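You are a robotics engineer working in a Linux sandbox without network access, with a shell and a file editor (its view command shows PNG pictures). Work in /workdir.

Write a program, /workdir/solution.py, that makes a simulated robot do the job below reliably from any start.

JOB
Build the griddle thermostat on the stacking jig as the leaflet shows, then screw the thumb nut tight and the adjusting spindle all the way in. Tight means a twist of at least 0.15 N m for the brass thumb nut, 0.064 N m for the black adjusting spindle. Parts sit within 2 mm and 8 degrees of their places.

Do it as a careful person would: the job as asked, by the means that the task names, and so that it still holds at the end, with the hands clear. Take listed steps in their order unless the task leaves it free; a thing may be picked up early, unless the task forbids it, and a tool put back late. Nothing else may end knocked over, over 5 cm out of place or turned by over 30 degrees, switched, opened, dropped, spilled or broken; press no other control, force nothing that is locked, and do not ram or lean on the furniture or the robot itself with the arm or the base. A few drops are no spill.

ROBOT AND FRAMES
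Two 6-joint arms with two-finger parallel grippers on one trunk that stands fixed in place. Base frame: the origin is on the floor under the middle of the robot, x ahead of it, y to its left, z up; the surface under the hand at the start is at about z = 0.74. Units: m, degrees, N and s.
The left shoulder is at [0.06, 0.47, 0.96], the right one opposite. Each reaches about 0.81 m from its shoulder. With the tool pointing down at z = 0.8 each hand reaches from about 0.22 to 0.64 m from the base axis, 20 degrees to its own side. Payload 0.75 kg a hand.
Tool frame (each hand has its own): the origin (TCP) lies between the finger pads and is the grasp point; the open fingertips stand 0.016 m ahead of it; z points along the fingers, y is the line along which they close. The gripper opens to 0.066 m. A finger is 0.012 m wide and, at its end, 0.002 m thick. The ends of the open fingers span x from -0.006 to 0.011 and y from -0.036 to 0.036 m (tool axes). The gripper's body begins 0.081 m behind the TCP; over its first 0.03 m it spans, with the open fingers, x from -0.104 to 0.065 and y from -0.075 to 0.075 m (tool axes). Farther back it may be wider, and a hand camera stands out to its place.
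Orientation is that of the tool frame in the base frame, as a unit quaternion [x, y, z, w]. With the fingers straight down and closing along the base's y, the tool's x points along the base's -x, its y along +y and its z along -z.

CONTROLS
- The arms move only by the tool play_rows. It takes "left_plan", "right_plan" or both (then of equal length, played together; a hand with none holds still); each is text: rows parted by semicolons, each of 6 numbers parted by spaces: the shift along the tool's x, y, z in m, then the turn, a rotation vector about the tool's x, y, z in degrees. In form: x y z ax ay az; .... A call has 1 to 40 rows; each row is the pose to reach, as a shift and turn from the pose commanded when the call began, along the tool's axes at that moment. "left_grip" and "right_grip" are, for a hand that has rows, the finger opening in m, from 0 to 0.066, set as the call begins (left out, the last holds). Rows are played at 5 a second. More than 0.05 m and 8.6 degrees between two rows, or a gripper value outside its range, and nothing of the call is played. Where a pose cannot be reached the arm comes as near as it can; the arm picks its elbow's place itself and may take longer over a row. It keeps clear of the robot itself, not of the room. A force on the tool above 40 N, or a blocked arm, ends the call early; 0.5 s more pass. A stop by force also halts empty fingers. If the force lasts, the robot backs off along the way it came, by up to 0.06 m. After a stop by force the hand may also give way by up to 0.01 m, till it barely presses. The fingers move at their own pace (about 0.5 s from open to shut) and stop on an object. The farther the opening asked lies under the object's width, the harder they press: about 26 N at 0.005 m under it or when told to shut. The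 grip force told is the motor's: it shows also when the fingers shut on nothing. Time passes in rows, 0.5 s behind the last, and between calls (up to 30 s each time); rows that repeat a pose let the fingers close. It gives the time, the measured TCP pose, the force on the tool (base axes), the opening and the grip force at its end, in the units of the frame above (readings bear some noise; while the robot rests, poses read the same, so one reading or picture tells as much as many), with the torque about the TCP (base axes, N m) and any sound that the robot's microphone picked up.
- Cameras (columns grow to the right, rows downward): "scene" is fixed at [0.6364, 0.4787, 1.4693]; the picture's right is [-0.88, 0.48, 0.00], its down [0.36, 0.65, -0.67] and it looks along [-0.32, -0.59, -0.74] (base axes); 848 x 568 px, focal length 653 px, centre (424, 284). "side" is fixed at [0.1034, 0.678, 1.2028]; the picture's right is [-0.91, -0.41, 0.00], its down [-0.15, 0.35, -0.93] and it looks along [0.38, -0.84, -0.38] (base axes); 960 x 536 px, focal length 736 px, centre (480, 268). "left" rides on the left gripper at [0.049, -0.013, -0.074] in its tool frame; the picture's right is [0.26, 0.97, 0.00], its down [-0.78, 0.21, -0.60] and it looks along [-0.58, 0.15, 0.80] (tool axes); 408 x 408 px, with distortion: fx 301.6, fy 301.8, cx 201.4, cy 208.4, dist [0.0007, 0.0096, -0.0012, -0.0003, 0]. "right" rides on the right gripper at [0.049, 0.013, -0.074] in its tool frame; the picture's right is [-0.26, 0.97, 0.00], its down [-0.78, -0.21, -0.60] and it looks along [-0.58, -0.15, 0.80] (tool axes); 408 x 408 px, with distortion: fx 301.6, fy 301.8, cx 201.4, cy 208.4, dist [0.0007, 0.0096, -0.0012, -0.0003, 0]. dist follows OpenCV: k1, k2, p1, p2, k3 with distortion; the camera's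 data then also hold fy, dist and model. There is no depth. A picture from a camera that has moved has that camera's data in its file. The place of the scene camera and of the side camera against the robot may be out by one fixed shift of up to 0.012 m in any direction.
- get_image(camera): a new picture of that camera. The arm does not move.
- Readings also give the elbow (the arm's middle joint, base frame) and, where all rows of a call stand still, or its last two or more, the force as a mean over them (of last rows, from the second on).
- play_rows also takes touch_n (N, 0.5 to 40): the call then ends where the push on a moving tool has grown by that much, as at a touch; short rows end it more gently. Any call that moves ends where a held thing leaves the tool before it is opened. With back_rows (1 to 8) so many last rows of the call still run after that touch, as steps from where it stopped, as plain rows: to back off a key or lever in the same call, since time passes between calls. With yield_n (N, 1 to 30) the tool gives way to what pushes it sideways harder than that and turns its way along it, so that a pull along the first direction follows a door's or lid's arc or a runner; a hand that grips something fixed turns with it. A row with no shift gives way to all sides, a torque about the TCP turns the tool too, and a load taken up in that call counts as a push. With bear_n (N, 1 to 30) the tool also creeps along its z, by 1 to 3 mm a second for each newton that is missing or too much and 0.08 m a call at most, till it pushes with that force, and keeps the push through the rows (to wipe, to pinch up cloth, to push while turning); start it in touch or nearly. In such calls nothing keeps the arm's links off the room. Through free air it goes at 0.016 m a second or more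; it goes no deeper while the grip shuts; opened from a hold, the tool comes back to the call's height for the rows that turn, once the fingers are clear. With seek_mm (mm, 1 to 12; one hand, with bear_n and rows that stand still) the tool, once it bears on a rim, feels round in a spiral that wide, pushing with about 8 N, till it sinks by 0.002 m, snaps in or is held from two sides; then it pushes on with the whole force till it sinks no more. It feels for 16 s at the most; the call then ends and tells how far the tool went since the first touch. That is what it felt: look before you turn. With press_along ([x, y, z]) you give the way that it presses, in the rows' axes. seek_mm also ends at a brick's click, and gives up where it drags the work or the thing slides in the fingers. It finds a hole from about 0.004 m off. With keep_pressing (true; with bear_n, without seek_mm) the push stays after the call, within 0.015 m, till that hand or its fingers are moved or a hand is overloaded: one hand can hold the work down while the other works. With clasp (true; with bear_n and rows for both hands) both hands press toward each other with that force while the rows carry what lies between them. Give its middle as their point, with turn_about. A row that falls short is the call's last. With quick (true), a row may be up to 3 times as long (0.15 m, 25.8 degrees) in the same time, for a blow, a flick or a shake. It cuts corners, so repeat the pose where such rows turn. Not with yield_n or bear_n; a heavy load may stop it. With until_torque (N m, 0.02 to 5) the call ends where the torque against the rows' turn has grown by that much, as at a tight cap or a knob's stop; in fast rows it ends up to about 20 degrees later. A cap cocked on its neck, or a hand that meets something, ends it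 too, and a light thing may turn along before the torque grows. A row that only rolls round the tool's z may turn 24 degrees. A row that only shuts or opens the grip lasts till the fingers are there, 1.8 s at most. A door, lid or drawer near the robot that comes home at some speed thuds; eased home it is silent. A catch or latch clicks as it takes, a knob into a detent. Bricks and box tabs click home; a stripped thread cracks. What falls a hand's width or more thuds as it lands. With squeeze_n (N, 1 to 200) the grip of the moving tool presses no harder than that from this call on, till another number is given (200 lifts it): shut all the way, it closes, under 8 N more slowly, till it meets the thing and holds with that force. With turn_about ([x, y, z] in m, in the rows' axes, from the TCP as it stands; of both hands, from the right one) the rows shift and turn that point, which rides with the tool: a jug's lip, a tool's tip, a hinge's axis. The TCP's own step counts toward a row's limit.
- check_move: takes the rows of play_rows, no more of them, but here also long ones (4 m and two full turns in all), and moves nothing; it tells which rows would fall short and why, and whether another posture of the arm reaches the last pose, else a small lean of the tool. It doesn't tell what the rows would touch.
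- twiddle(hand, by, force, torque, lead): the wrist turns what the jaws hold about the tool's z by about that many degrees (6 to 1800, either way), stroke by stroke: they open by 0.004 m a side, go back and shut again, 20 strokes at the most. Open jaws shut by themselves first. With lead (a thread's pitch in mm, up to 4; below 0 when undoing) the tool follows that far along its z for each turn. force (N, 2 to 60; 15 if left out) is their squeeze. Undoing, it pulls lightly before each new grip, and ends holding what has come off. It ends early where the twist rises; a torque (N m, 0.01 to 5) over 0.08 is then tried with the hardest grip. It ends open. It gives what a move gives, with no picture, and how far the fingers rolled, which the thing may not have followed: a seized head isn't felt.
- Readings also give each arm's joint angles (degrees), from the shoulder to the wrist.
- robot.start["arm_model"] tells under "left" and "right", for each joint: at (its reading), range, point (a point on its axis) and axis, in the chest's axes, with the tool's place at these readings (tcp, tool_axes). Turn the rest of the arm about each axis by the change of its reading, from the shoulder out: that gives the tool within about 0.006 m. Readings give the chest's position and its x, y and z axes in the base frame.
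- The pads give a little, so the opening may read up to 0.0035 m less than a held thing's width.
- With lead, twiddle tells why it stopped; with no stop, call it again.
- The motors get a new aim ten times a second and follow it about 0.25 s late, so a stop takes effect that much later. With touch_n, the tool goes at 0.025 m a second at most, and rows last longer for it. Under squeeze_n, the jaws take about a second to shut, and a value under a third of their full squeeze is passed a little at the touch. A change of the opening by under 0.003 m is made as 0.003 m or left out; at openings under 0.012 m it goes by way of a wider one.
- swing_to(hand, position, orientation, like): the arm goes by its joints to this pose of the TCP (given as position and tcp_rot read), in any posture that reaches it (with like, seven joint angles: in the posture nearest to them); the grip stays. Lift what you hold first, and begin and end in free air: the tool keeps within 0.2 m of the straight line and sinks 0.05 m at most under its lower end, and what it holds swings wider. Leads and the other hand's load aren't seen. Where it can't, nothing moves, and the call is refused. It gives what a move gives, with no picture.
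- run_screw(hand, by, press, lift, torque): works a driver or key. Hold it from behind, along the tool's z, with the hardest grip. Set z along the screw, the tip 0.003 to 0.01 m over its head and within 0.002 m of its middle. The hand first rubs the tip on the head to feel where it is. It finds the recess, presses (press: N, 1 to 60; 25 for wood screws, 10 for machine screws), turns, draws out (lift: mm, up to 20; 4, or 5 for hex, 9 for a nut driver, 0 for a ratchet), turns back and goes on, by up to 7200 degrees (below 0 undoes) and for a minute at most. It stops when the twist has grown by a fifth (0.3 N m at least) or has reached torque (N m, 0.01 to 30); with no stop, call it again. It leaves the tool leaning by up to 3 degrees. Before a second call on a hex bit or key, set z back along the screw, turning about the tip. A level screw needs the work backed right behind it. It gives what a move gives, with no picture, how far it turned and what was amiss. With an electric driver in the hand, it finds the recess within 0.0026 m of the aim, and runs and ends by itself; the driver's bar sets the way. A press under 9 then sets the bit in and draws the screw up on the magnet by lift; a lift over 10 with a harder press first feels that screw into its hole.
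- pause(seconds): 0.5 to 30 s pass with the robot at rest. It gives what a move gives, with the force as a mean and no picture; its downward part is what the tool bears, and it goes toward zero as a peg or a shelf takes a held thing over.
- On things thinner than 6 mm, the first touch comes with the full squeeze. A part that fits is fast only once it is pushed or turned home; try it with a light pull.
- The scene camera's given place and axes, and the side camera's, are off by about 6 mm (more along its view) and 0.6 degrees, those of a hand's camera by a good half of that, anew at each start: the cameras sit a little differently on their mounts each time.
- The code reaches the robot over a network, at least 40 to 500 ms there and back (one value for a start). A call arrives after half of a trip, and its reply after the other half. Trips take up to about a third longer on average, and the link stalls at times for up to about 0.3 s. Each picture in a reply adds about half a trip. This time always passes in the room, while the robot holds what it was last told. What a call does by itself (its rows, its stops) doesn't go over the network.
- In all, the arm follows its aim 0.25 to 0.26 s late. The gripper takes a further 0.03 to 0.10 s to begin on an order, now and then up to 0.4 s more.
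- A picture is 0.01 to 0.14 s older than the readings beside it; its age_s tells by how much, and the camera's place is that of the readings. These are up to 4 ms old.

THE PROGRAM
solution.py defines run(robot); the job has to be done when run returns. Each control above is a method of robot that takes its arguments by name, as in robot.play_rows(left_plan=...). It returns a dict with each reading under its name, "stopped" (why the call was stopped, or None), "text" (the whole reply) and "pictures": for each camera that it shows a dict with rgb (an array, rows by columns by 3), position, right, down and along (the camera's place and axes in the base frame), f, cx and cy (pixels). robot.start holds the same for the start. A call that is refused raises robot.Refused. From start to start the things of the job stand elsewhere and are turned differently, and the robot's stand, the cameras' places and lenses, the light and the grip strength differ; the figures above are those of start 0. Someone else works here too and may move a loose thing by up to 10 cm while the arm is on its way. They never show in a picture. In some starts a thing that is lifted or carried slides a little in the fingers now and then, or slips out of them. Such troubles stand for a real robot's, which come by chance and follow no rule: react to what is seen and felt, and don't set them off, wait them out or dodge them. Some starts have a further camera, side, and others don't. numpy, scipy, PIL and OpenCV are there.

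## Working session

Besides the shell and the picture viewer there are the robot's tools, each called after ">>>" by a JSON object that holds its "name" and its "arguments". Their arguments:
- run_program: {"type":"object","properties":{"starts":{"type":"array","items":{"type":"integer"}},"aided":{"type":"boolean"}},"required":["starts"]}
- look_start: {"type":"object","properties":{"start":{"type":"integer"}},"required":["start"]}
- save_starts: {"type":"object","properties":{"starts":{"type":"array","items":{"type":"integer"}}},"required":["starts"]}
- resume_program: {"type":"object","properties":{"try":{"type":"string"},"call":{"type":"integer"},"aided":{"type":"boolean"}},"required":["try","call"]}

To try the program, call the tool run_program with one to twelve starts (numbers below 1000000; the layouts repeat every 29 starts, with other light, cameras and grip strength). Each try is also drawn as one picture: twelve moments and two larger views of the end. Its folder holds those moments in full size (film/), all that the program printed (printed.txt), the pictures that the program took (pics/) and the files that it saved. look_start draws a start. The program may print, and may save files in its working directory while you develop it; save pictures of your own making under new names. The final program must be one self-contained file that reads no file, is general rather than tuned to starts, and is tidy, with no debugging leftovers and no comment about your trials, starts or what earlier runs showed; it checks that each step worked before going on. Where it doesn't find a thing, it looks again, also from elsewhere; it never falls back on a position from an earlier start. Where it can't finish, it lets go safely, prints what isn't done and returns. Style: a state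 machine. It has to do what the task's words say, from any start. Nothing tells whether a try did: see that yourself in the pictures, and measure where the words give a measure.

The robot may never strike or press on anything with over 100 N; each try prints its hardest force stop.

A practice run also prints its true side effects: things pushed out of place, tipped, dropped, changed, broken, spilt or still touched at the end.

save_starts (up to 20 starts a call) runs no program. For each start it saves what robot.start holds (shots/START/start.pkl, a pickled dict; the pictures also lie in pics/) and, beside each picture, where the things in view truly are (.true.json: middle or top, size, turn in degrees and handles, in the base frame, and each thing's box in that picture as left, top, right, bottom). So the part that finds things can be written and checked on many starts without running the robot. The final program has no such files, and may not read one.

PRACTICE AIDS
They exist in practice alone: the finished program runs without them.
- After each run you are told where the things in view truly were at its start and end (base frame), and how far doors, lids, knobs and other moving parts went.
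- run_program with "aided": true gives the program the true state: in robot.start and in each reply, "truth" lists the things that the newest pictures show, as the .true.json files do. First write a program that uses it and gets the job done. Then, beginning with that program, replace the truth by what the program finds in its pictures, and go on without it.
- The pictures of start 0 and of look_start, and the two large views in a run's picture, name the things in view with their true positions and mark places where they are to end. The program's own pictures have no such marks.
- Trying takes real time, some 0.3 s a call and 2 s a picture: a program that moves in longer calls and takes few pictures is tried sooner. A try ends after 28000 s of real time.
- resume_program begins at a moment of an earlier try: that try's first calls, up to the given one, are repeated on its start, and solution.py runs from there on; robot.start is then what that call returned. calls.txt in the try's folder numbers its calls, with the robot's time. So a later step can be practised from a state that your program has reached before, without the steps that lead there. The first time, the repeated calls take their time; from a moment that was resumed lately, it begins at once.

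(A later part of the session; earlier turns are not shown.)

View /workdir/runs/003_start0/film.png

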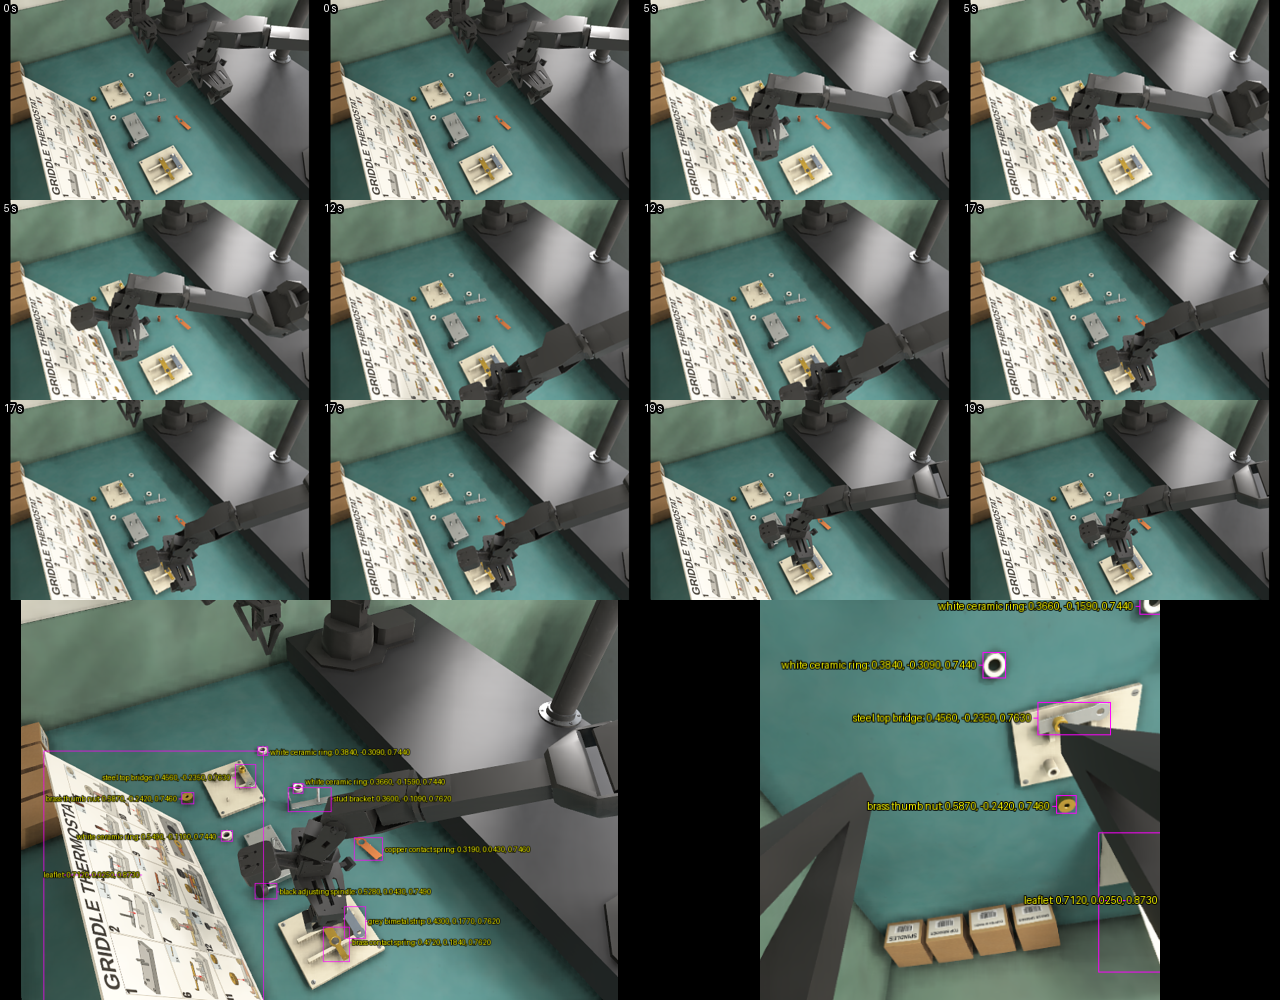

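```bash
mkdir -p /workdir/dev; cd /workdir; cat > dev/kin.py <<'E'
import numpy as np
from scipy.spatial.transform import Rotation as Rot
SIDE={'left':1,'right':-1}
L1,L2,L3,OFF=0.30588,0.3,0.19975,np.radians(11.31)
LO=np.radians([-175,-104,18,-175,-105,-175]);HI=np.radians([175,70,178,175,126,175])
def Rz(a):c,s=np.cos(a),np.sin(a);return np.array([[c,-s,0],[s,c,0],[0,0,1.]])
def Ry(a):c,s=np.cos(a),np.sin(a);return np.array([[c,0,s],[0,1.,0],[-s,0,c]])
def Rx(a):c,s=np.cos(a),np.sin(a);return np.array([[1.,0,0],[0,c,-s],[0,s,c]])
def sh(h):return np.array([0.06,0.47*SIDE[h],0.96])
def fk(h,q):
    s=SIDE[h];A=Rz(-s*q[0]);e=sh(h)+A@Ry(q[1]+OFF)[:,2]*L1
    B=A@Ry(q[1]+q[2]);w=e+B[:,2]*L2
    R=B@Rz(-s*q[3])@Ry(q[4])@Rz(-s*q[5])
    return w+R[:,2]*L3,R
def ik(h,p,R):
    s=SIDE[h];w=p-R[:,2]*L3-sh(h);az=np.arctan2(w[1],w[0]);r=np.hypot(w[0],w[1]);d=np.linalg.norm(w)
    c=(d*d-L1*L1-L2*L2)/(2*L1*L2)
    if abs(c)>1:return None
    b=np.arccos(c);a=np.arctan2(r,w[2])-np.arctan2(L2*np.sin(b),L1+L2*np.cos(b))
    q2=a-OFF;q3=b+OFF
    M=(Rz(az)@Ry(q2+q3)).T@R
    q5=np.arccos(np.clip(M[2,2],-1,1));q4=np.arctan2(M[1,2],M[0,2]);q6=np.arctan2(M[2,1],-M[2,0])
    return np.array([-s*az,q2,q3,-s*q4,q5,-s*q6])
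def margin(h,p,R):
    q=ik(h,p,R)
    if q is None:return -1
    return np.degrees(min((q-LO).min(),(HI-q).min()))
def orth(M):u,_,vt=np.linalg.svd(M);return u@vt
CAM={'left':(np.array([0.049,-0.013,-0.074]),orth(np.array([[0.26,0.97,0],[-0.78,0.21,-0.6],[-0.58,0.15,0.8]]).T)),
     'right':(np.array([0.049,0.013,-0.074]),orth(np.array([[-0.26,0.97,0],[-0.78,-0.21,-0.6],[-0.58,-0.15,0.8]]).T))}
def look(h,cp,target,rolls=range(0,360,10),pref=None):
    a=target-cp;a=a/np.linalg.norm(a)
    d=np.array([0,0,1.])-a*a[2] if abs(a[2])<0.99 else np.array([1.,0,0])-a*a[0]
    d/=np.linalg.norm(d);Rc0=np.stack([np.cross(d,a),d,a],1);best=None
    for ro in rolls:
        R=Rc0@Rz(np.radians(ro))@CAM[h][1].T;p=cp-R@CAM[h][0];m=margin(h,p,R)
        if m<3:continue
        q=ik(h,p,R)
        sc=min(m,15)-abs(np.degrees(q[3]))*0.05-abs(np.degrees(q[5]))*0.02-max(0,25-np.degrees(q[4]))
        if best is None or sc>best[0]:best=(sc,p,R,q)
    return best
E
cat > dev/arm.py <<'E'
import numpy as np, pickle, time
from kin import *
class Arm:
    def __init__(s,robot,h):
        s.r=robot;s.h=h;s.upd(robot.start);s.cp=s.p.copy();s.cR=s.R.copy();s.log=[]
    def upd(s,o):
        s.o=o;s.p=np.array(o[s.h+'_position']);s.R=Rot.from_quat(o[s.h+'_tcp_rot']).as_matrix()
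        s.q=np.radians(np.delete(o[s.h+'_joint angles'],2))
    def rows(s,poses,grip=None,**kw):
        rows=[np.r_[s.cR.T@(p-s.cp),Rot.from_matrix(s.cR.T@R).as_rotvec(degrees=True)] for p,R in poses]
        a={s.h+'_plan':';'.join(' '.join('%.6f'%v for v in r) for r in rows)}
        if grip is not None:a[s.h+'_grip']=grip
        o=s.r.play_rows(**a,**kw);s.upd(o);s.cp,s.cR=poses[-1][0].copy(),poses[-1][1].copy()
        return o
    def show(s,tag=''):
        o=s.o
        print(tag,s.h,s.cp.round(4),'err',((s.p-s.cp)*1000).round(1),Rot.from_matrix(s.R@s.cR.T).as_rotvec(degrees=True).round(2),'F',o[s.h+'_ft_force'],'q',np.degrees(s.q).round(1),o['stopped'] or '',[l for l in o['text'].split('\n') if 'reach' in l] or '')
    def go(s,p,R,grip=None,step=0.03,hold=0,**kw):
        w=Rot.from_matrix(s.cR.T@R).as_rotvec()
        n=int(max(1,np.ceil(np.linalg.norm(p-s.cp)/step),np.ceil(np.degrees(np.linalg.norm(w))/8)))
        P=[(s.cp+(p-s.cp)*(i+1)/n,s.cR@Rot.from_rotvec(w*(i+1)/n).as_matrix()) for i in range(n)]
        return s.rows(P+[P[-1]]*hold,grip,**kw)
    def goj(s,p,R,grip=None):
        q0=ik(s.h,s.cp,s.cR);q1=ik(s.h,p,R);n=1
        while True:
            P=[(s.cp,s.cR)]+[fk(s.h,q0+(q1-q0)*(i+1)/n) for i in range(n)]
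            if all(np.linalg.norm(a[0]-b[0])<0.04 and np.degrees(Rot.from_matrix(a[1].T@b[1]).magnitude())<8 for a,b in zip(P,P[1:])):break
            n+=1
        P=P[1:]
        while P:
            o=s.rows(P[:20],grip);P=P[20:]
        return o
    def snap(s,tag=''):
        o=s.r.get_image(camera=s.h);pic=o['pictures'][s.h]
        s.log.append(dict(tag=tag,h=s.h,pic=pic,p=s.p,R=s.R,q=s.q,cp=s.cp,cR=s.cR,o={k:v for k,v in s.o.items() if k!='pictures'},truth=o.get('truth')))
        return pic
E
cat > solution.py <<'E'
import sys; sys.path.insert(0,'/workdir/dev')
from arm import *
def run(robot):
    L=Arm(robot,'left');Rr=Arm(robot,'right')
    n=np.array([-0.85,0,0.52]);u=np.array([0.52,0,0.85])
    c=np.array([0.695,0.025,0.873])
    t0=time.time()
    Rr.goj(np.array([0.3,-0.45,1.0]),Rr.cR);Rr.show()
    for A,pts in ((L,[(0.15,0.05),(0.15,-0.03),(0.15,-0.09),(0.05,-0.09),(0.05,-0.02),(0.05,0.05)]),(Rr,[(-0.15,0.05),(-0.15,-0.03),(-0.15,-0.09),(-0.05,-0.09),(-0.05,-0.02),(-0.05,0.05)])):
        for dy,du in pts:
            t=c+np.array([0,dy,0])+u*du
            b=look(A.h,t+n*0.135,t,rolls=range(120,241,10))
            if b is None: print('none',dy,du);continue
            A.goj(b[1],b[2]);A.show();A.snap()
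        A.goj(np.array([0.3,0.45*SIDE[A.h],1.0]),Ry(np.pi))
    pickle.dump(L.log+Rr.log,open('log.pkl','wb'))
    print(time.time()-t0)
E
cat > /tmp/a.py <<'E'
import sys; sys.path.insert(0,'/workdir/dev')
from arm import *
s=pickle.load(open('/workdir/shots/0/start.pkl','rb'))
for h in SIDE:
    q=np.radians(np.delete(s['arm_model'][h]['at'],2));p,R=fk(h,q);print(p,s[h+'_position'],Rot.from_matrix(R).as_quat(),s[h+'_tcp_rot'],np.degrees(ik(h,p,R)))
    pic=s['pictures'][h];print(R.T@(pic['position']-p), (R.T@np.stack([pic['right'],pic['down'],pic['along']],1)).T.round(4))
n=np.array([-0.85,0,0.52]);u=np.array([0.52,0,0.85]);c=np.array([0.695,0.025,0.873])
for h,pts in (('left',[(0.15,0.05),(0.15,-0.03),(0.15,-0.09),(0.05,-0.09),(0.05,-0.02),(0.05,0.05)]),('right',[(-0.15,0.05),(-0.15,-0.03),(-0.15,-0.09),(-0.05,-0.09),(-0.05,-0.02),(-0.05,0.05)])):
    for dy,du in pts:
        t=c+np.array([0,dy,0])+u*du
        b=look(h,t+n*0.135,t,rolls=range(120,241,10))
        print(h,dy,du,None if b is None else (b[1].round(3),b[2][:,2].round(2),np.degrees(b[3]).round(), (b[1]+b[2]@[-0.13,0,-0.1]).round(3)))
E
python3 /tmp/a.py
```

```text
[0.32619057 0.13551525 0.99400976] [0.326, 0.1358, 0.994] [ 0.00181104  0.99993063  0.00852059 -0.00792797] [0.002, 1.0, 0.009, -0.008] [51.44 14.86 82.96  0.1  83.51 51.22]
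[ 0.04902254 -0.01182603 -0.07393269] [[ 2.563e-01  9.665e-01  4.000e-04]
 [-7.747e-01  2.056e-01 -5.980e-01]
 [-5.781e-01  1.530e-01  8.015e-01]]
[ 0.37688744 -0.17825363  0.99177566] [0.3766, -0.1788, 0.992] [-0.00269394  0.99993876 -0.0071842  -0.00797523] [-0.003, 1.0, -0.007, -0.008] [4.263e+01 1.549e+01 8.247e+01 1.000e-02 8.327e+01 4.232e+01]
[ 0.04979686  0.01285525 -0.07372931] [[-2.575e-01  9.663e-01 -4.000e-04]
 [-7.746e-01 -2.067e-01 -5.978e-01]
 [-5.777e-01 -1.537e-01  8.017e-01]]
left 0.15 0.05 (array([0.685, 0.176, 0.942]), array([0.99, 0.1 , 0.08]), array([  36.,   54.,   69., -125.,   55.,  -50.]), array([0.595, 0.181, 0.805]))
left 0.15 -0.03 (array([0.643, 0.174, 0.874]), array([ 0.99, -0.11,  0.08]), array([  35.,   54.,   85., -146.,   60.,  -45.]), array([0.559, 0.235, 0.747]))
left 0.15 -0.09 (array([0.612, 0.173, 0.823]), array([ 0.95, -0.3 ,  0.02]), array([  33.,   56.,   94., -162.,   63.,  -49.]), array([0.544, 0.283, 0.721]))
left 0.05 -0.09 (array([0.611, 0.072, 0.822]), array([ 0.88, -0.46, -0.09]), array([  39.,   58.,   81., -163.,   45.,  -67.]), array([0.566, 0.217, 0.759]))
left 0.05 -0.02 (array([0.648, 0.073, 0.882]), array([ 0.92, -0.39, -0.03]), array([  38.,   56.,   73., -155.,   40.,  -67.]), array([0.591, 0.202, 0.798]))
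left 0.05 0.05 (array([0.684, 0.073, 0.941]), array([ 0.92, -0.39, -0.03]), array([  36.,   54.,   63., -152.,   29.,  -73.]), array([0.627, 0.202, 0.858]))
right -0.15 0.05 (array([ 0.685, -0.124,  0.942]), array([0.99, 0.11, 0.08]), array([  37.,   55.,   66., -135.,   47.,  -61.]), array([ 0.601, -0.185,  0.815]))
right -0.15 -0.03 (array([ 0.643, -0.123,  0.874]), array([0.95, 0.3 , 0.02]), array([  36.,   54.,   82., -155.,   50.,  -57.]), array([ 0.575, -0.233,  0.772]))
right -0.15 -0.09 (array([ 0.611, -0.123,  0.822]), array([ 0.92,  0.39, -0.03]), array([  36.,   57.,   88., -163.,   55.,  -58.]), array([ 0.554, -0.252,  0.739]))
right -0.05 -0.09 (array([ 0.611, -0.022,  0.821]), array([ 0.84,  0.52, -0.17]), array([  42.,   61.,   71., -161.,   33.,  -77.]), array([ 0.58 , -0.178,  0.78 ]))
right -0.05 -0.02 (array([ 0.647, -0.022,  0.881]), array([ 0.88,  0.46, -0.09]), array([  41.,   60.,   62., -152.,   30.,  -79.]), array([ 0.603, -0.167,  0.818]))
right -0.05 0.05 (array([ 0.684, -0.023,  0.941]), array([ 0.92,  0.39, -0.03]), array([  40.,   62.,   48., -135.,   25.,  -90.]), array([ 0.627, -0.152,  0.858]))
```

```bash
cd /workdir; cat > dev/leaf.py <<'E'
from kin import *
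n=np.array([-0.85,0,0.52]);u=np.array([0.52,0,0.85]);c=np.array([0.695,0.025,0.873])
BODY=np.array([[x,y,z] for x in(-0.135,0.07) for y in(-0.075,0.075) for z in(-0.075,-0.15)]+[[0,0.036,0.016],[0,-0.036,0.016]])
def plan(h,dy,du,dist=0.135):
    t=c+np.array([0,dy,0])+u*du;best=None
    for el in range(-40,15,5):
        for az in range(-40,41,10):
            a=Rz(np.radians(az))@Ry(np.radians(-el))@[1,0,0]
            for ro in list(range(-40,41,20)):
                b=look(h,t-a*dist,t,rolls=[ro])
                if b is None:continue
                B=b[1]+BODY@b[2].T
                if B[:,2].min()<0.79 or ((B-c)@n).min()<0.022:continue
                sc=-(a@n)+0.002*b[0]
                if best is None or sc>best[0]:best=(sc,)+b[1:]
    return best
PTS=(('left',[(0.15,0.05),(0.15,-0.02),(0.15,-0.085),(0.05,-0.085),(0.05,-0.02),(0.05,0.05)]),('right',[(-0.15,0.05),(-0.15,-0.02),(-0.15,-0.085),(-0.05,-0.085),(-0.05,-0.02),(-0.05,0.05)]))
if __name__=='__main__':
    import pickle;out={}
    for h,pts in PTS:
        for dy,du in pts:
            for d in (0.135,0.15,0.17,0.2):
                b=plan(h,dy,du,d)
                if b is not None and b[0]>0.75:break
            out[dy,du]=b
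            print(h,dy,du,d,None if b is None else (round(b[0],2),b[1].round(3),b[2][:,2].round(2),np.degrees(b[3]).round()))
    pickle.dump(out,open('/workdir/dev/leaf.pkl','wb'))
E
cd dev; python3 leaf.py; cd ..; cat > solution.py <<'E'
import sys; sys.path.insert(0,'/workdir/dev')
from arm import *
from leaf import PTS
def run(robot):
    L=Arm(robot,'left');Rr=Arm(robot,'right');PL=pickle.load(open('/workdir/dev/leaf.pkl','rb'))
    t0=time.time()
    Rr.goj(np.array([0.3,-0.45,1.0]),Rr.cR);Rr.show()
    for A,(h,pts) in zip((L,Rr),PTS):
        for k in pts:
            b=PL[k]
            if b is None: continue
            A.goj(b[1],b[2]);A.show();A.snap()
        A.goj(np.array([0.3,0.45*SIDE[A.h],1.0]),Ry(np.pi))
    pickle.dump(L.log+Rr.log,open('log.pkl','wb'))
    print(time.time()-t0)
E
```

```text
left 0.15 0.05 0.135 (np.float64(1.02), array([0.679, 0.173, 0.932]), array([ 0.53, -0.38, -0.76]), array([23., 47., 50., 12., 43., 29.]))
left 0.15 -0.02 0.135 (np.float64(1.02), array([0.642, 0.174, 0.872]), array([ 0.49, -0.2 , -0.85]), array([28., 47., 59., -4., 43., 28.]))
left 0.15 -0.085 0.135 (np.float64(1.02), array([0.608, 0.174, 0.817]), array([ 0.49, -0.2 , -0.85]), array([30., 45., 74., -8., 30., 33.]))
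left 0.05 -0.085 0.135 (np.float64(1.01), array([0.608, 0.074, 0.817]), array([ 0.49, -0.2 , -0.85]), array([ 38.,  58.,  48., -12.,  44.,  43.]))
left 0.05 -0.02 0.135 (np.float64(1.02), array([0.642, 0.073, 0.873]), array([ 0.53, -0.38, -0.76]), array([34., 55., 47.,  2., 38., 45.]))
left 0.05 0.05 0.15 (np.float64(1.0), array([0.663, 0.073, 0.933]), array([ 0.6 , -0.38, -0.71]), array([34., 55., 36., -1., 44., 45.]))
right -0.15 0.05 0.135 (np.float64(1.02), array([ 0.679, -0.123,  0.932]), array([ 0.53,  0.38, -0.76]), array([28., 55., 35.,  7., 49., 37.]))
right -0.15 -0.02 0.135 (np.float64(1.02), array([ 0.642, -0.124,  0.872]), array([ 0.49,  0.2 , -0.85]), array([32., 53., 46., -7., 49., 33.]))
right -0.15 -0.085 0.135 (np.float64(1.02), array([ 0.608, -0.124,  0.817]), array([ 0.49,  0.2 , -0.85]), array([ 34.,  50.,  63., -11.,  36.,  39.]))
right -0.05 -0.085 0.135 (np.float64(0.99), array([ 0.611, -0.016,  0.821]), array([ 0.52,  0.3 , -0.8 ]), array([ 42.,  67.,  31., -10.,  46.,  69.]))
right -0.05 -0.02 0.15 (np.float64(1.0), array([ 0.629, -0.023,  0.879]), array([ 0.53,  0.38, -0.76]), array([39., 62., 31., -3., 46., 52.]))
right -0.05 0.05 0.15 (np.float64(0.96), array([ 0.662, -0.033,  0.928]), array([ 0.58,  0.49, -0.65]), array([35., 62., 25.,  6., 43., 32.]))
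```

>>> {"name": "run_program", "arguments": {"starts": [0]}}

```text
start 0: the program ran to its end; ended at 30 s after 27 calls; force stops 0; side effects: none; picture: runs/004_start0/film.png
truly, at the start (base frame, m): stud bracket middle [0.36, -0.109, 0.762], turned -14.0 degrees; grey bimetal strip middle [0.43, 0.177, 0.762], turned -90.0 degrees; brown ceramic tube middle [0.395, -0.013, 0.753], turned -175.0 degrees; white ceramic ring middle [0.549, -0.11, 0.744], turned 30.0 degrees; brass contact spring middle [0.472, 0.184, 0.762], turned -90.0 degrees; white ceramic ring middle [0.366, -0.159, 0.744], turned 169.0 degrees; copper contact spring middle [0.319, 0.043, 0.746], turned 100.0 degrees; white ceramic ring middle [0.384, -0.309, 0.744], turned -8.0 degrees; steel top bridge middle [0.456, -0.235, 0.763], turned -88.0 degrees; brass thumb nut middle [0.587, -0.242, 0.746], turned -34.0 degrees; black adjusting spindle middle [0.528, 0.043, 0.749], turned 97.0 degrees; leaflet middle [0.712, 0.025, 0.873], turned -89.0 degrees
truly, at the end (base frame, m): stud bracket middle [0.36, -0.109, 0.762], turned -14.0 degrees; grey bimetal strip middle [0.43, 0.177, 0.762], turned -90.0 degrees; brown ceramic tube middle [0.395, -0.013, 0.753], turned -175.0 degrees; white ceramic ring middle [0.549, -0.11, 0.744], turned 30.0 degrees; brass contact spring middle [0.472, 0.184, 0.762], turned -90.0 degrees; white ceramic ring middle [0.366, -0.159, 0.744], turned 169.0 degrees; copper contact spring middle [0.319, 0.043, 0.746], turned 100.0 degrees; white ceramic ring middle [0.384, -0.309, 0.744], turned -8.0 degrees; steel top bridge middle [0.456, -0.235, 0.763], turned -88.0 degrees; brass thumb nut middle [0.587, -0.242, 0.746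], turned -34.0 degrees; black adjusting spindle middle [0.528, 0.043, 0.749], turned 97.0 degrees
 right [ 0.3  -0.45  1.  ] err [ 1.3  5.1 -1.3] [ 0.8  -0.23 -0.23] F [3.5, 1.8, 1.0] q [ 5.900e+00 -2.020e+01  1.225e+02  1.000e-01  7.840e+01  5.700e+00]  
 left [0.6787 0.1728 0.9321] err [-3.5  1.3 -4.6] [-0.1   1.17  0.43] F [-11.7, 4.7, -0.9] q [23.3 46.8 51.1 12.  43.4 29.9]  
 left [0.642  0.1739 0.8721] err [ 2.  -1.9  3.9] [-0.91  0.15  0.36] F [2.0, -1.2, 2.1] q [27.7 46.8 58.  -3.2 43.1 28.1]  
 left [0.6082 0.1739 0.8168] err [ -0.9   0.5 -11.6] [0.09 1.42 0.25] F [8.4, -4.4, -2.9] q [29.4 46.6 72.5 -6.5 30.7 32.6]  
 left [0.6082 0.0739 0.8168] err [-3.9 -2.2 -1.1] [ 0.02  0.66 -0.4 ] F [-9.2, 8.2, 1.7] q [ 38.5  57.8  48.3 -11.3  44.1  42.2]  
 left [0.6423 0.0728 0.8726] err [ -6.8   0.5 -24.9] [ 1.57  2.16 -0.2 ] F [-0.2, 1.2, -2.9] q [34.3 56.7 46.9  1.7 38.1 44.7]  
 left [0.6633 0.0728 0.9335] err [ -5.5  -0.4 -24.5] [ 0.99  2.05 -0.16] F [-2.0, 0.7, -2.8] q [33.7 56.4 37.7 -0.4 43.1 44.4]  
 right [ 0.6787 -0.1228  0.9321] err [-1.4 -1.6 -2.7] [-0.45  0.86  0.08] F [-11.8, -5.9, -0.6] q [27.8 55.  35.1  6.8 50.3 36.9]  
 right [ 0.642  -0.1239  0.8721] err [-0.4 -0.5 -7.4] [ 0.43  0.86 -0.41] F [8.2, 5.1, 0.0] q [32.  54.3 45.6 -6.  49.3 33.4]  
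 right [ 0.6082 -0.1239  0.8168] err [ -1.7  -1.7 -14.3] [-0.8   0.94 -0.25] F [8.3, 5.8, -4.2] q [ 34.2  51.9  62.5 -10.8  36.   39.5]  
 right [ 0.6111 -0.0157  0.821 ] err [-1.  -0.6  0.6] [-0.56  0.4   0.27] F [-10.0, -8.4, 1.6] q [41.5 67.  30.7 -9.8 47.  68.3]  
 right [ 0.6287 -0.0228  0.879 ] err [ -0.6  -2.1 -17. ] [-0.83  1.29 -0.54] F [5.1, 5.1, -1.7] q [38.7 64.2 29.8 -3.  46.8 52.2]  
 right [ 0.6625 -0.0331  0.9284] err [ 3.4 -1.9 -0.1] [ 0.08  0.32 -0.37] F [2.4, 1.5, 2.4] q [34.5 64.4 21.1  6.  45.7 32.3]  
16.494492053985596
```

```bash
cd /workdir; cat > /tmp/a.py <<'E'
import pickle,cv2,numpy as np
L=pickle.load(open('runs/004_start0/log.pkl','rb'))
ims=[cv2.resize(l['pic']['rgb'][::-1,::-1],None,fx=1.6,fy=1.6,interpolation=cv2.INTER_CUBIC) for l in L]
cv2.imwrite('v/a.png',np.vstack([np.hstack([ims[0],ims[5],ims[11]]),np.hstack([ims[1],ims[4],ims[10]])])[...,::-1])
cv2.imwrite('v/b.png',np.vstack([np.hstack([ims[2],ims[3],ims[9]]),np.hstack([ims[6],ims[7],ims[8]])])[...,::-1])
E
python3 /tmp/a.py
```

```text
(no output)
```

View /workdir/v/a.png

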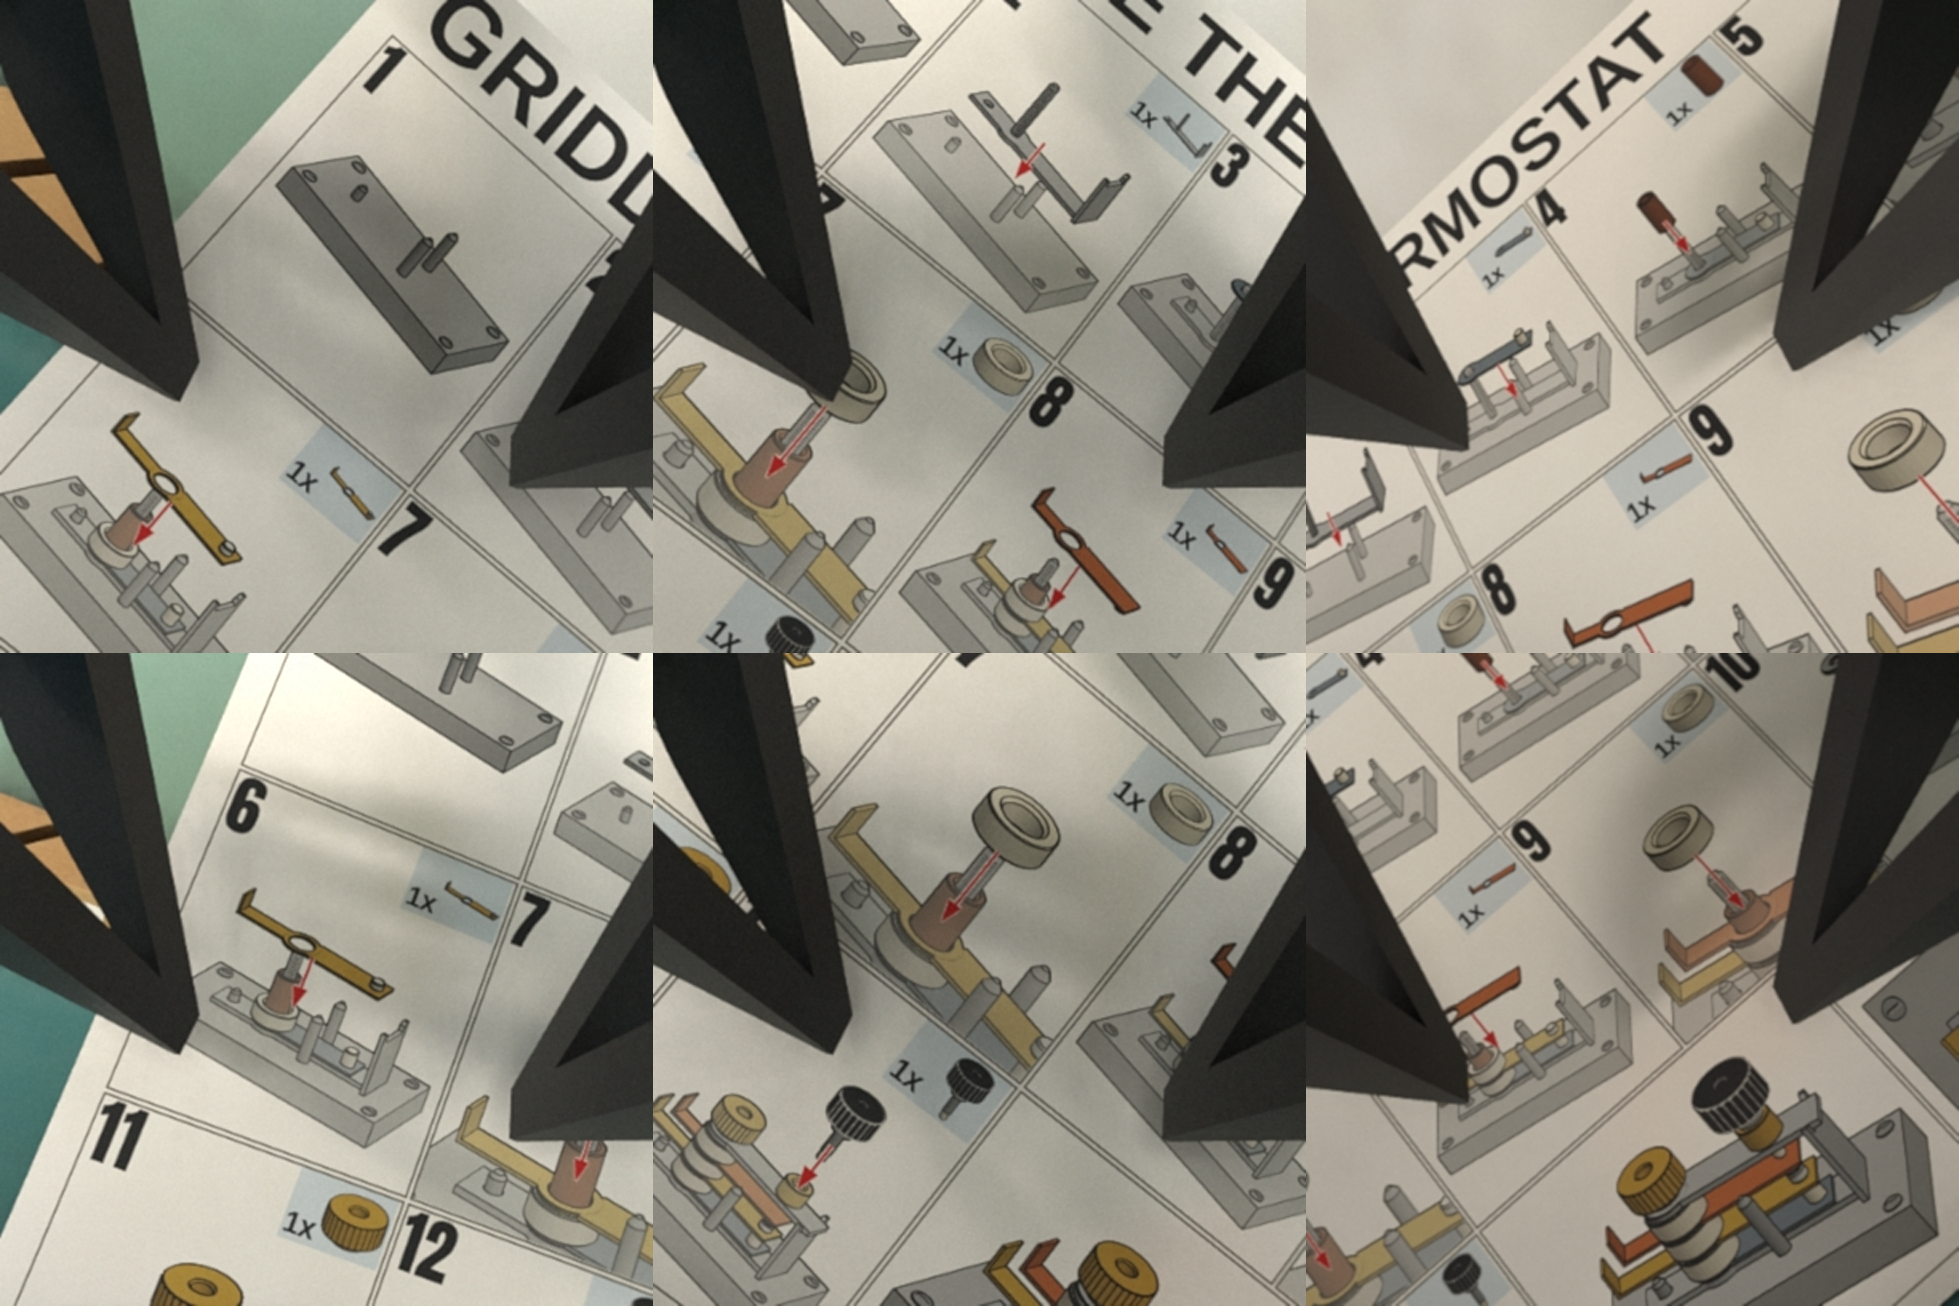

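View /workdir/v/b.png

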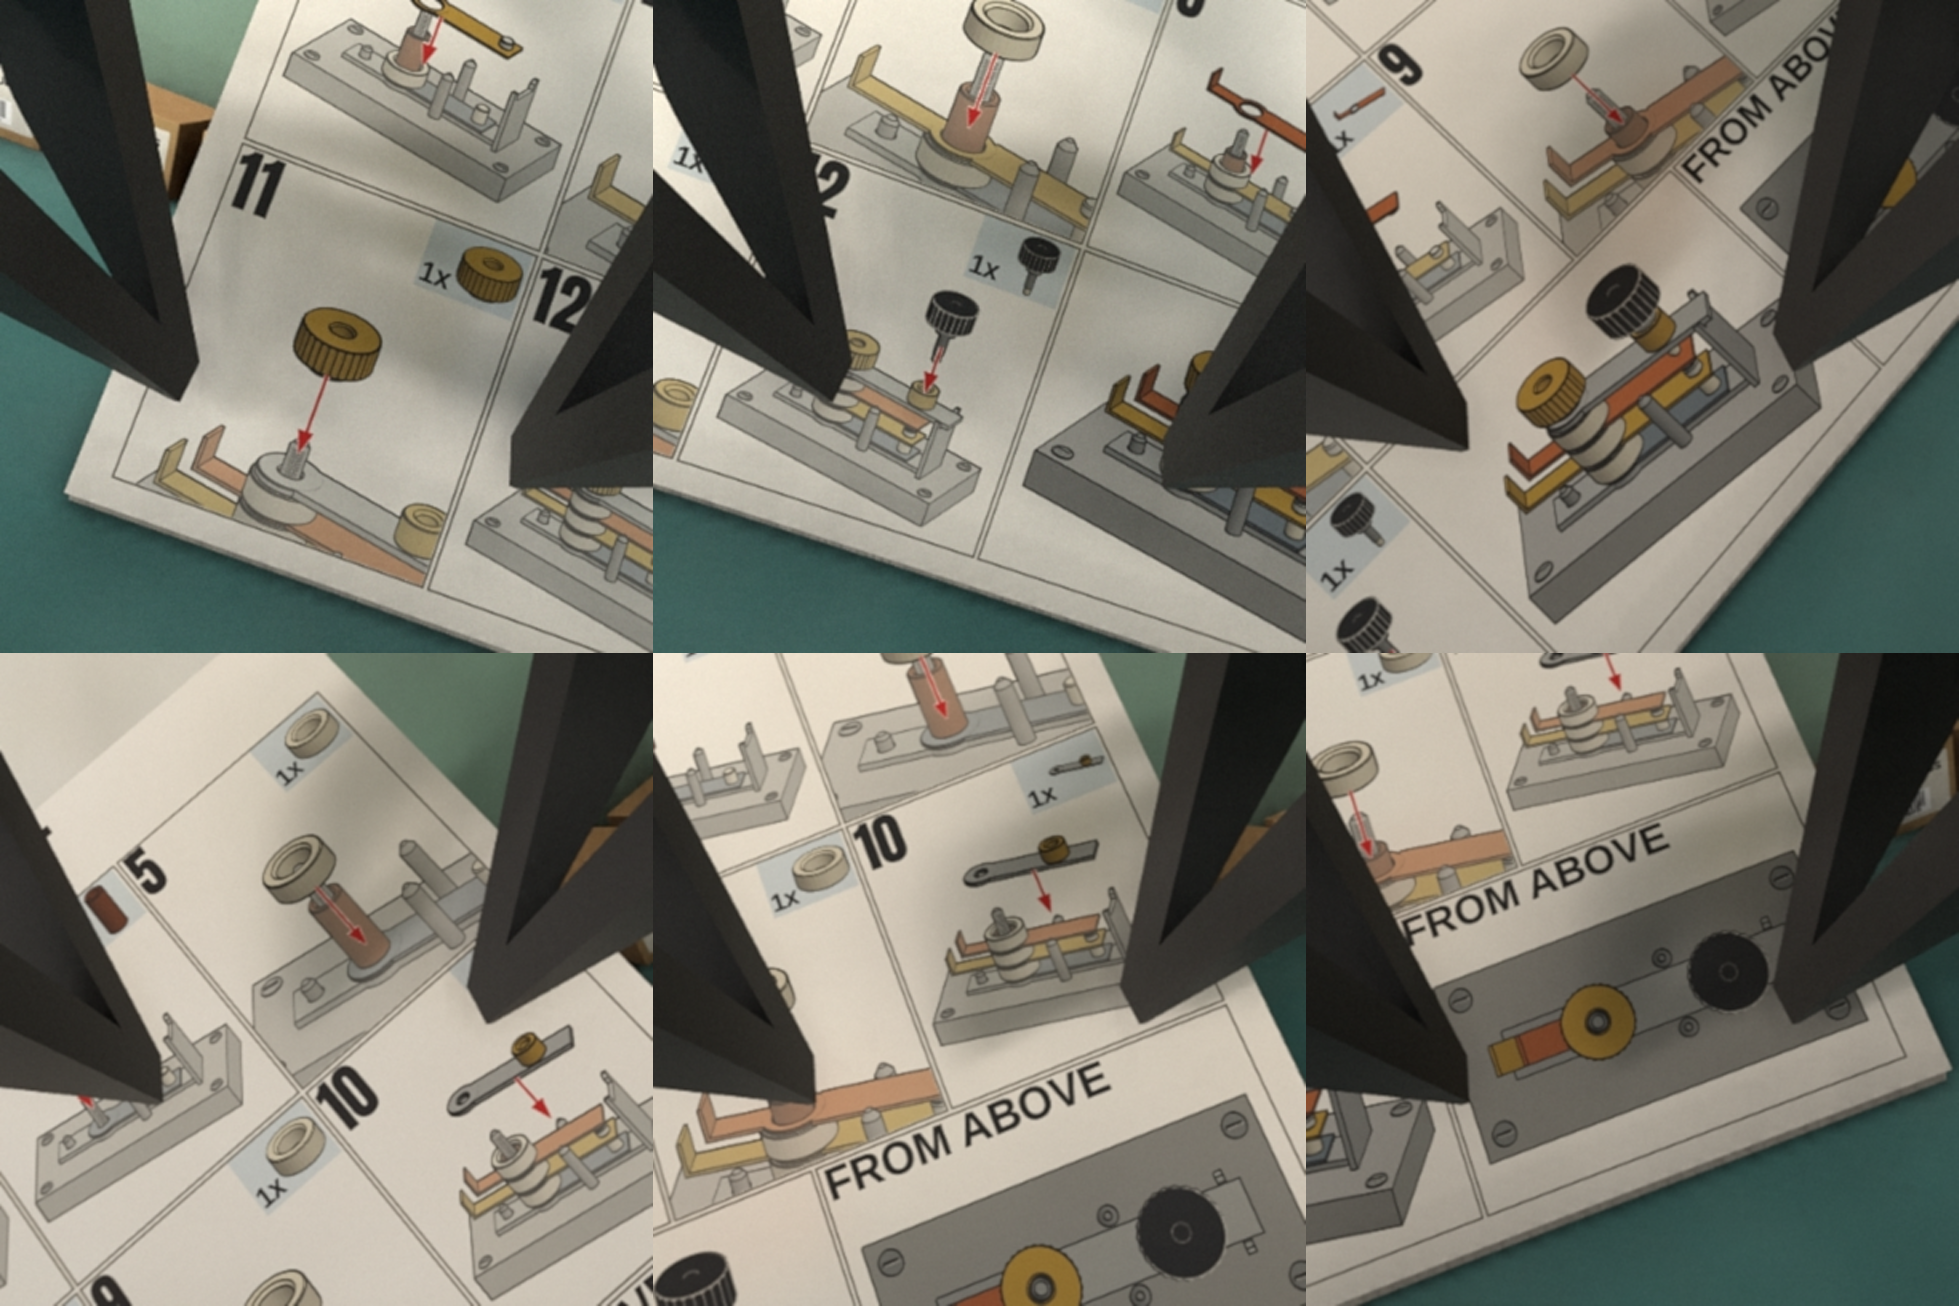

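```bash
cd /workdir
cat > solution.py <<'E'
import sys; sys.path.insert(0,'/workdir/dev')
from arm import *
np.set_printoptions(suppress=True,linewidth=200)
def run(robot):
    L=Arm(robot,'left');A=Arm(robot,'right');t0=time.time()
    R=Rz(np.radians(45))@Ry(np.pi-np.radians(15))
    p=np.array([0.485,-0.02,0.87])
    A.goj(p,R);A.show()
    q0=ik('right',p,R);print(np.degrees(q0))
    rec=[]
    def cmd(q,tag,hold=0):
        P=fk('right',q);o=A.rows([P]*(1+hold))
        rec.append((tag,q.copy(),A.q.copy(),A.p.copy(),o['t'],o['right_ft_force'],o['right_torque']))
    for j in range(6):
        q=q0.copy()
        for d in [0.5]*6+[-0.5]*12+[0.5]*6:
            q[j]+=np.radians(d);cmd(q,j)
    for k in range(3):
        o=robot.pause(seconds=2);A.upd(o);print(o['t'],np.degrees(A.q),A.p)
    print(o['text'])
    pickle.dump(rec,open('log.pkl','wb'))
    print(time.time()-t0)
E
```

```text
(no output)
```

>>> {"name": "run_program", "arguments": {"starts": [0,1]}}

```text
start 0: the program ran to its end; ended at 129 s after 148 calls; force stops 0; side effects: none; picture: runs/005_start0/film.png
truly, at the start (base frame, m): stud bracket middle [0.36, -0.109, 0.762], turned -14.0 degrees; grey bimetal strip middle [0.43, 0.177, 0.762], turned -90.0 degrees; brown ceramic tube middle [0.395, -0.013, 0.753], turned -175.0 degrees; white ceramic ring middle [0.549, -0.11, 0.744], turned 30.0 degrees; brass contact spring middle [0.472, 0.184, 0.762], turned -90.0 degrees; white ceramic ring middle [0.366, -0.159, 0.744], turned 169.0 degrees; copper contact spring middle [0.319, 0.043, 0.746], turned 100.0 degrees; white ceramic ring middle [0.384, -0.309, 0.744], turned -8.0 degrees; steel top bridge middle [0.456, -0.235, 0.763], turned -88.0 degrees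; brass thumb nut middle [0.587, -0.242, 0.746], turned -34.0 degrees; black adjusting spindle middle [0.528, 0.043, 0.749], turned 97.0 degrees; leaflet middle [0.712, 0.025, 0.873], turned -89.0 degrees
truly, at the end (base frame, m): stud bracket middle [0.36, -0.109, 0.762], turned -14.0 degrees; grey bimetal strip middle [0.43, 0.177, 0.762], turned -90.0 degrees; brown ceramic tube middle [0.395, -0.013, 0.753], turned -175.0 degrees; white ceramic ring middle [0.549, -0.11, 0.744], turned 30.0 degrees; brass contact spring middle [0.472, 0.184, 0.762], turned -90.0 degrees; white ceramic ring middle [0.366, -0.159, 0.744], turned 169.0 degrees; copper contact spring middle [0.319, 0.043, 0.746], turned 100.0 degrees; white ceramic ring middle [0.384, -0.309, 0.744], turned -8.0 degrees; steel top bridge middle [0.456, -0.235, 0.763], turned -88.0 degrees; brass thumb nut middle [0.587, -0.242, 0.746], turned -34.0 degrees; black adjusting spindle middle [0.528, 0.043, 0.749], turned 97.0 degrees; leaflet middle [0.712, 0.025, 0.873], turned -89.0 degrees
 right [ 0.485 -0.02   0.87 ] err [-0.5 -3.1  0.6] [-0.48  0.54 -0.81] F [-7.3, -7.4, 0.1] q [46.6 50.6 47.1 -0.5 68.   2.5]  
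[46.7857026  50.6857939  47.10715698 -0.50121843 67.21478832  1.91900856]
124.0 [46.8 51.1 47.  -0.5 67.3  1.6] [ 0.4847 -0.0206  0.8664]
126.6 [46.8 51.1 47.  -0.5 67.3  1.6] [ 0.4847 -0.0206  0.8664]
129.2 [46.8 51.1 47.  -0.5 67.3  1.6] [ 0.4847 -0.0206  0.8664]
t: 129.2
left_position: [0.326, 0.1358, 0.9941]
left_tcp_rot: [0.001, 1.0, 0.01, -0.009]
left_ft_force: [0.0, -0.5, 0.9]
left_mean force: [-0.05, 0.14, 0.14]
left_torque: [-0.01, 0.02, 0.0]
left_opening: 0.066
left_gripper_force: 0.1
left_joint angles: [51.4, 15.0, 0.0, 82.8, 0.1, 83.7, 51.2]
left_elbow: [0.1441, 0.3639, 1.2339]
right_position: [0.4847, -0.0206, 0.8664]
right_tcp_rot: [-0.381, 0.916, 0.049, 0.117]
right_ft_force: [-1.5, -2.2, -0.2]
right_mean force: [-1.38, -1.52, -0.07]
right_torque: [-0.04, -0.06, 0.07]
right_opening: 0.066
right_gripper_force: 0.0
right_joint angles: [46.8, 51.1, 0.0, 47.0, -0.5, 67.3, 1.6]
right_elbow: [0.2461, -0.2728, 1.1021]
chest position: [-0.0001, -0.0003, 0.9601]
chest axes: [[1.0, 0.0, 0.0], [0.0, 1.0, 0.0], [0.0, 0.0, 1.0]]
55.786508321762085

start 1: the program ran to its end; ended at 127 s after 148 calls; force stops 0; side effects: none; picture: runs/005_start1/film.png
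truly, at the start (base frame, m): stud bracket middle [0.507, -0.122, 0.762], turned -155.0 degrees; grey bimetal strip middle [0.43, 0.177, 0.762], turned -90.0 degrees; brown ceramic tube middle [0.427, 0.052, 0.753], turned 12.0 degrees; white ceramic ring middle [0.475, 0.071, 0.744], turned 49.0 degrees; brass contact spring middle [0.472, 0.184, 0.762], turned -90.0 degrees; white ceramic ring middle [0.364, -0.276, 0.744], turned 97.0 degrees; copper contact spring middle [0.31, 0.068, 0.746], turned 100.0 degrees; white ceramic ring middle [0.586, -0.06, 0.744], turned -68.0 degrees; steel top bridge middle [0.475, -0.23, 0.763], turned -69.0 degrees; brass thumb nut middle [0.217, -0.056, 0.746], turned -111.0 degrees; black adjusting spindle middle [0.349, -0.04, 0.749], turned -93.0 degrees
truly, at the end (base frame, m): stud bracket middle [0.507, -0.122, 0.762], turned -155.0 degrees; grey bimetal strip middle [0.43, 0.177, 0.762], turned -90.0 degrees; brown ceramic tube middle [0.427, 0.052, 0.753], turned 12.0 degrees; white ceramic ring middle [0.475, 0.071, 0.744], turned 49.0 degrees; brass contact spring middle [0.472, 0.184, 0.762], turned -90.0 degrees; white ceramic ring middle [0.364, -0.276, 0.744], turned 97.0 degrees; copper contact spring middle [0.31, 0.068, 0.746], turned 100.0 degrees; white ceramic ring middle [0.586, -0.06, 0.744], turned -68.0 degrees; steel top bridge middle [0.475, -0.23, 0.763], turned -69.0 degrees; brass thumb nut middle [0.217, -0.056, 0.746], turned -111.0 degrees; black adjusting spindle middle [0.349, -0.04, 0.749], turned -93.0 degrees; leaflet middle [0.742, -0.034, 0.873], turned -84.0 degrees
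 right [ 0.485 -0.02   0.87 ] err [-4.2  0.3 -0.1] [-0.35  0.7  -0.42] F [-8.4, -8.0, -1.0] q [47.1 50.7 47.1 -0.5 68.   2.6]  
[46.7857026  50.6857939  47.10715698 -0.50121843 67.21478832  1.91900856]
121.6 [46.8 50.9 47.6 -0.4 67.4  1.7] [ 0.4826 -0.0217  0.8648]
124.2 [46.8 50.9 47.5 -0.4 67.4  1.7] [ 0.4829 -0.0216  0.8652]
126.8 [46.8 50.9 47.4 -0.4 67.4  1.8] [ 0.4831 -0.0215  0.8655]
t: 126.8
left_position: [0.3737, 0.1855, 1.0136]
left_tcp_rot: [0.002, 1.0, 0.008, -0.006]
left_ft_force: [0.6, -1.0, 0.4]
left_mean force: [-0.12, 0.08, 0.04]
left_torque: [0.01, 0.0, 0.04]
left_opening: 0.066
left_gripper_force: 0.1
left_joint angles: [42.3, 13.6, 0.0, 81.0, -0.2, 86.5, 42.1]
left_elbow: [0.1549, 0.384, 1.2378]
right_position: [0.4831, -0.0215, 0.8655]
right_tcp_rot: [-0.381, 0.916, 0.049, 0.115]
right_ft_force: [-3.5, -4.9, -1.4]
right_mean force: [-4.07, -4.55, -0.63]
right_torque: [0.02, -0.07, 0.06]
right_opening: 0.066
right_gripper_force: 0.0
right_joint angles: [46.8, 50.9, 0.0, 47.4, -0.4, 67.4, 1.8]
right_elbow: [0.2449, -0.2731, 1.1028]
chest position: [-0.0001, -0.0, 0.9601]
chest axes: [[1.0, 0.0, 0.0], [0.0, 1.0, 0.0], [0.0, 0.0, 1.0]]
55.003944873809814
```

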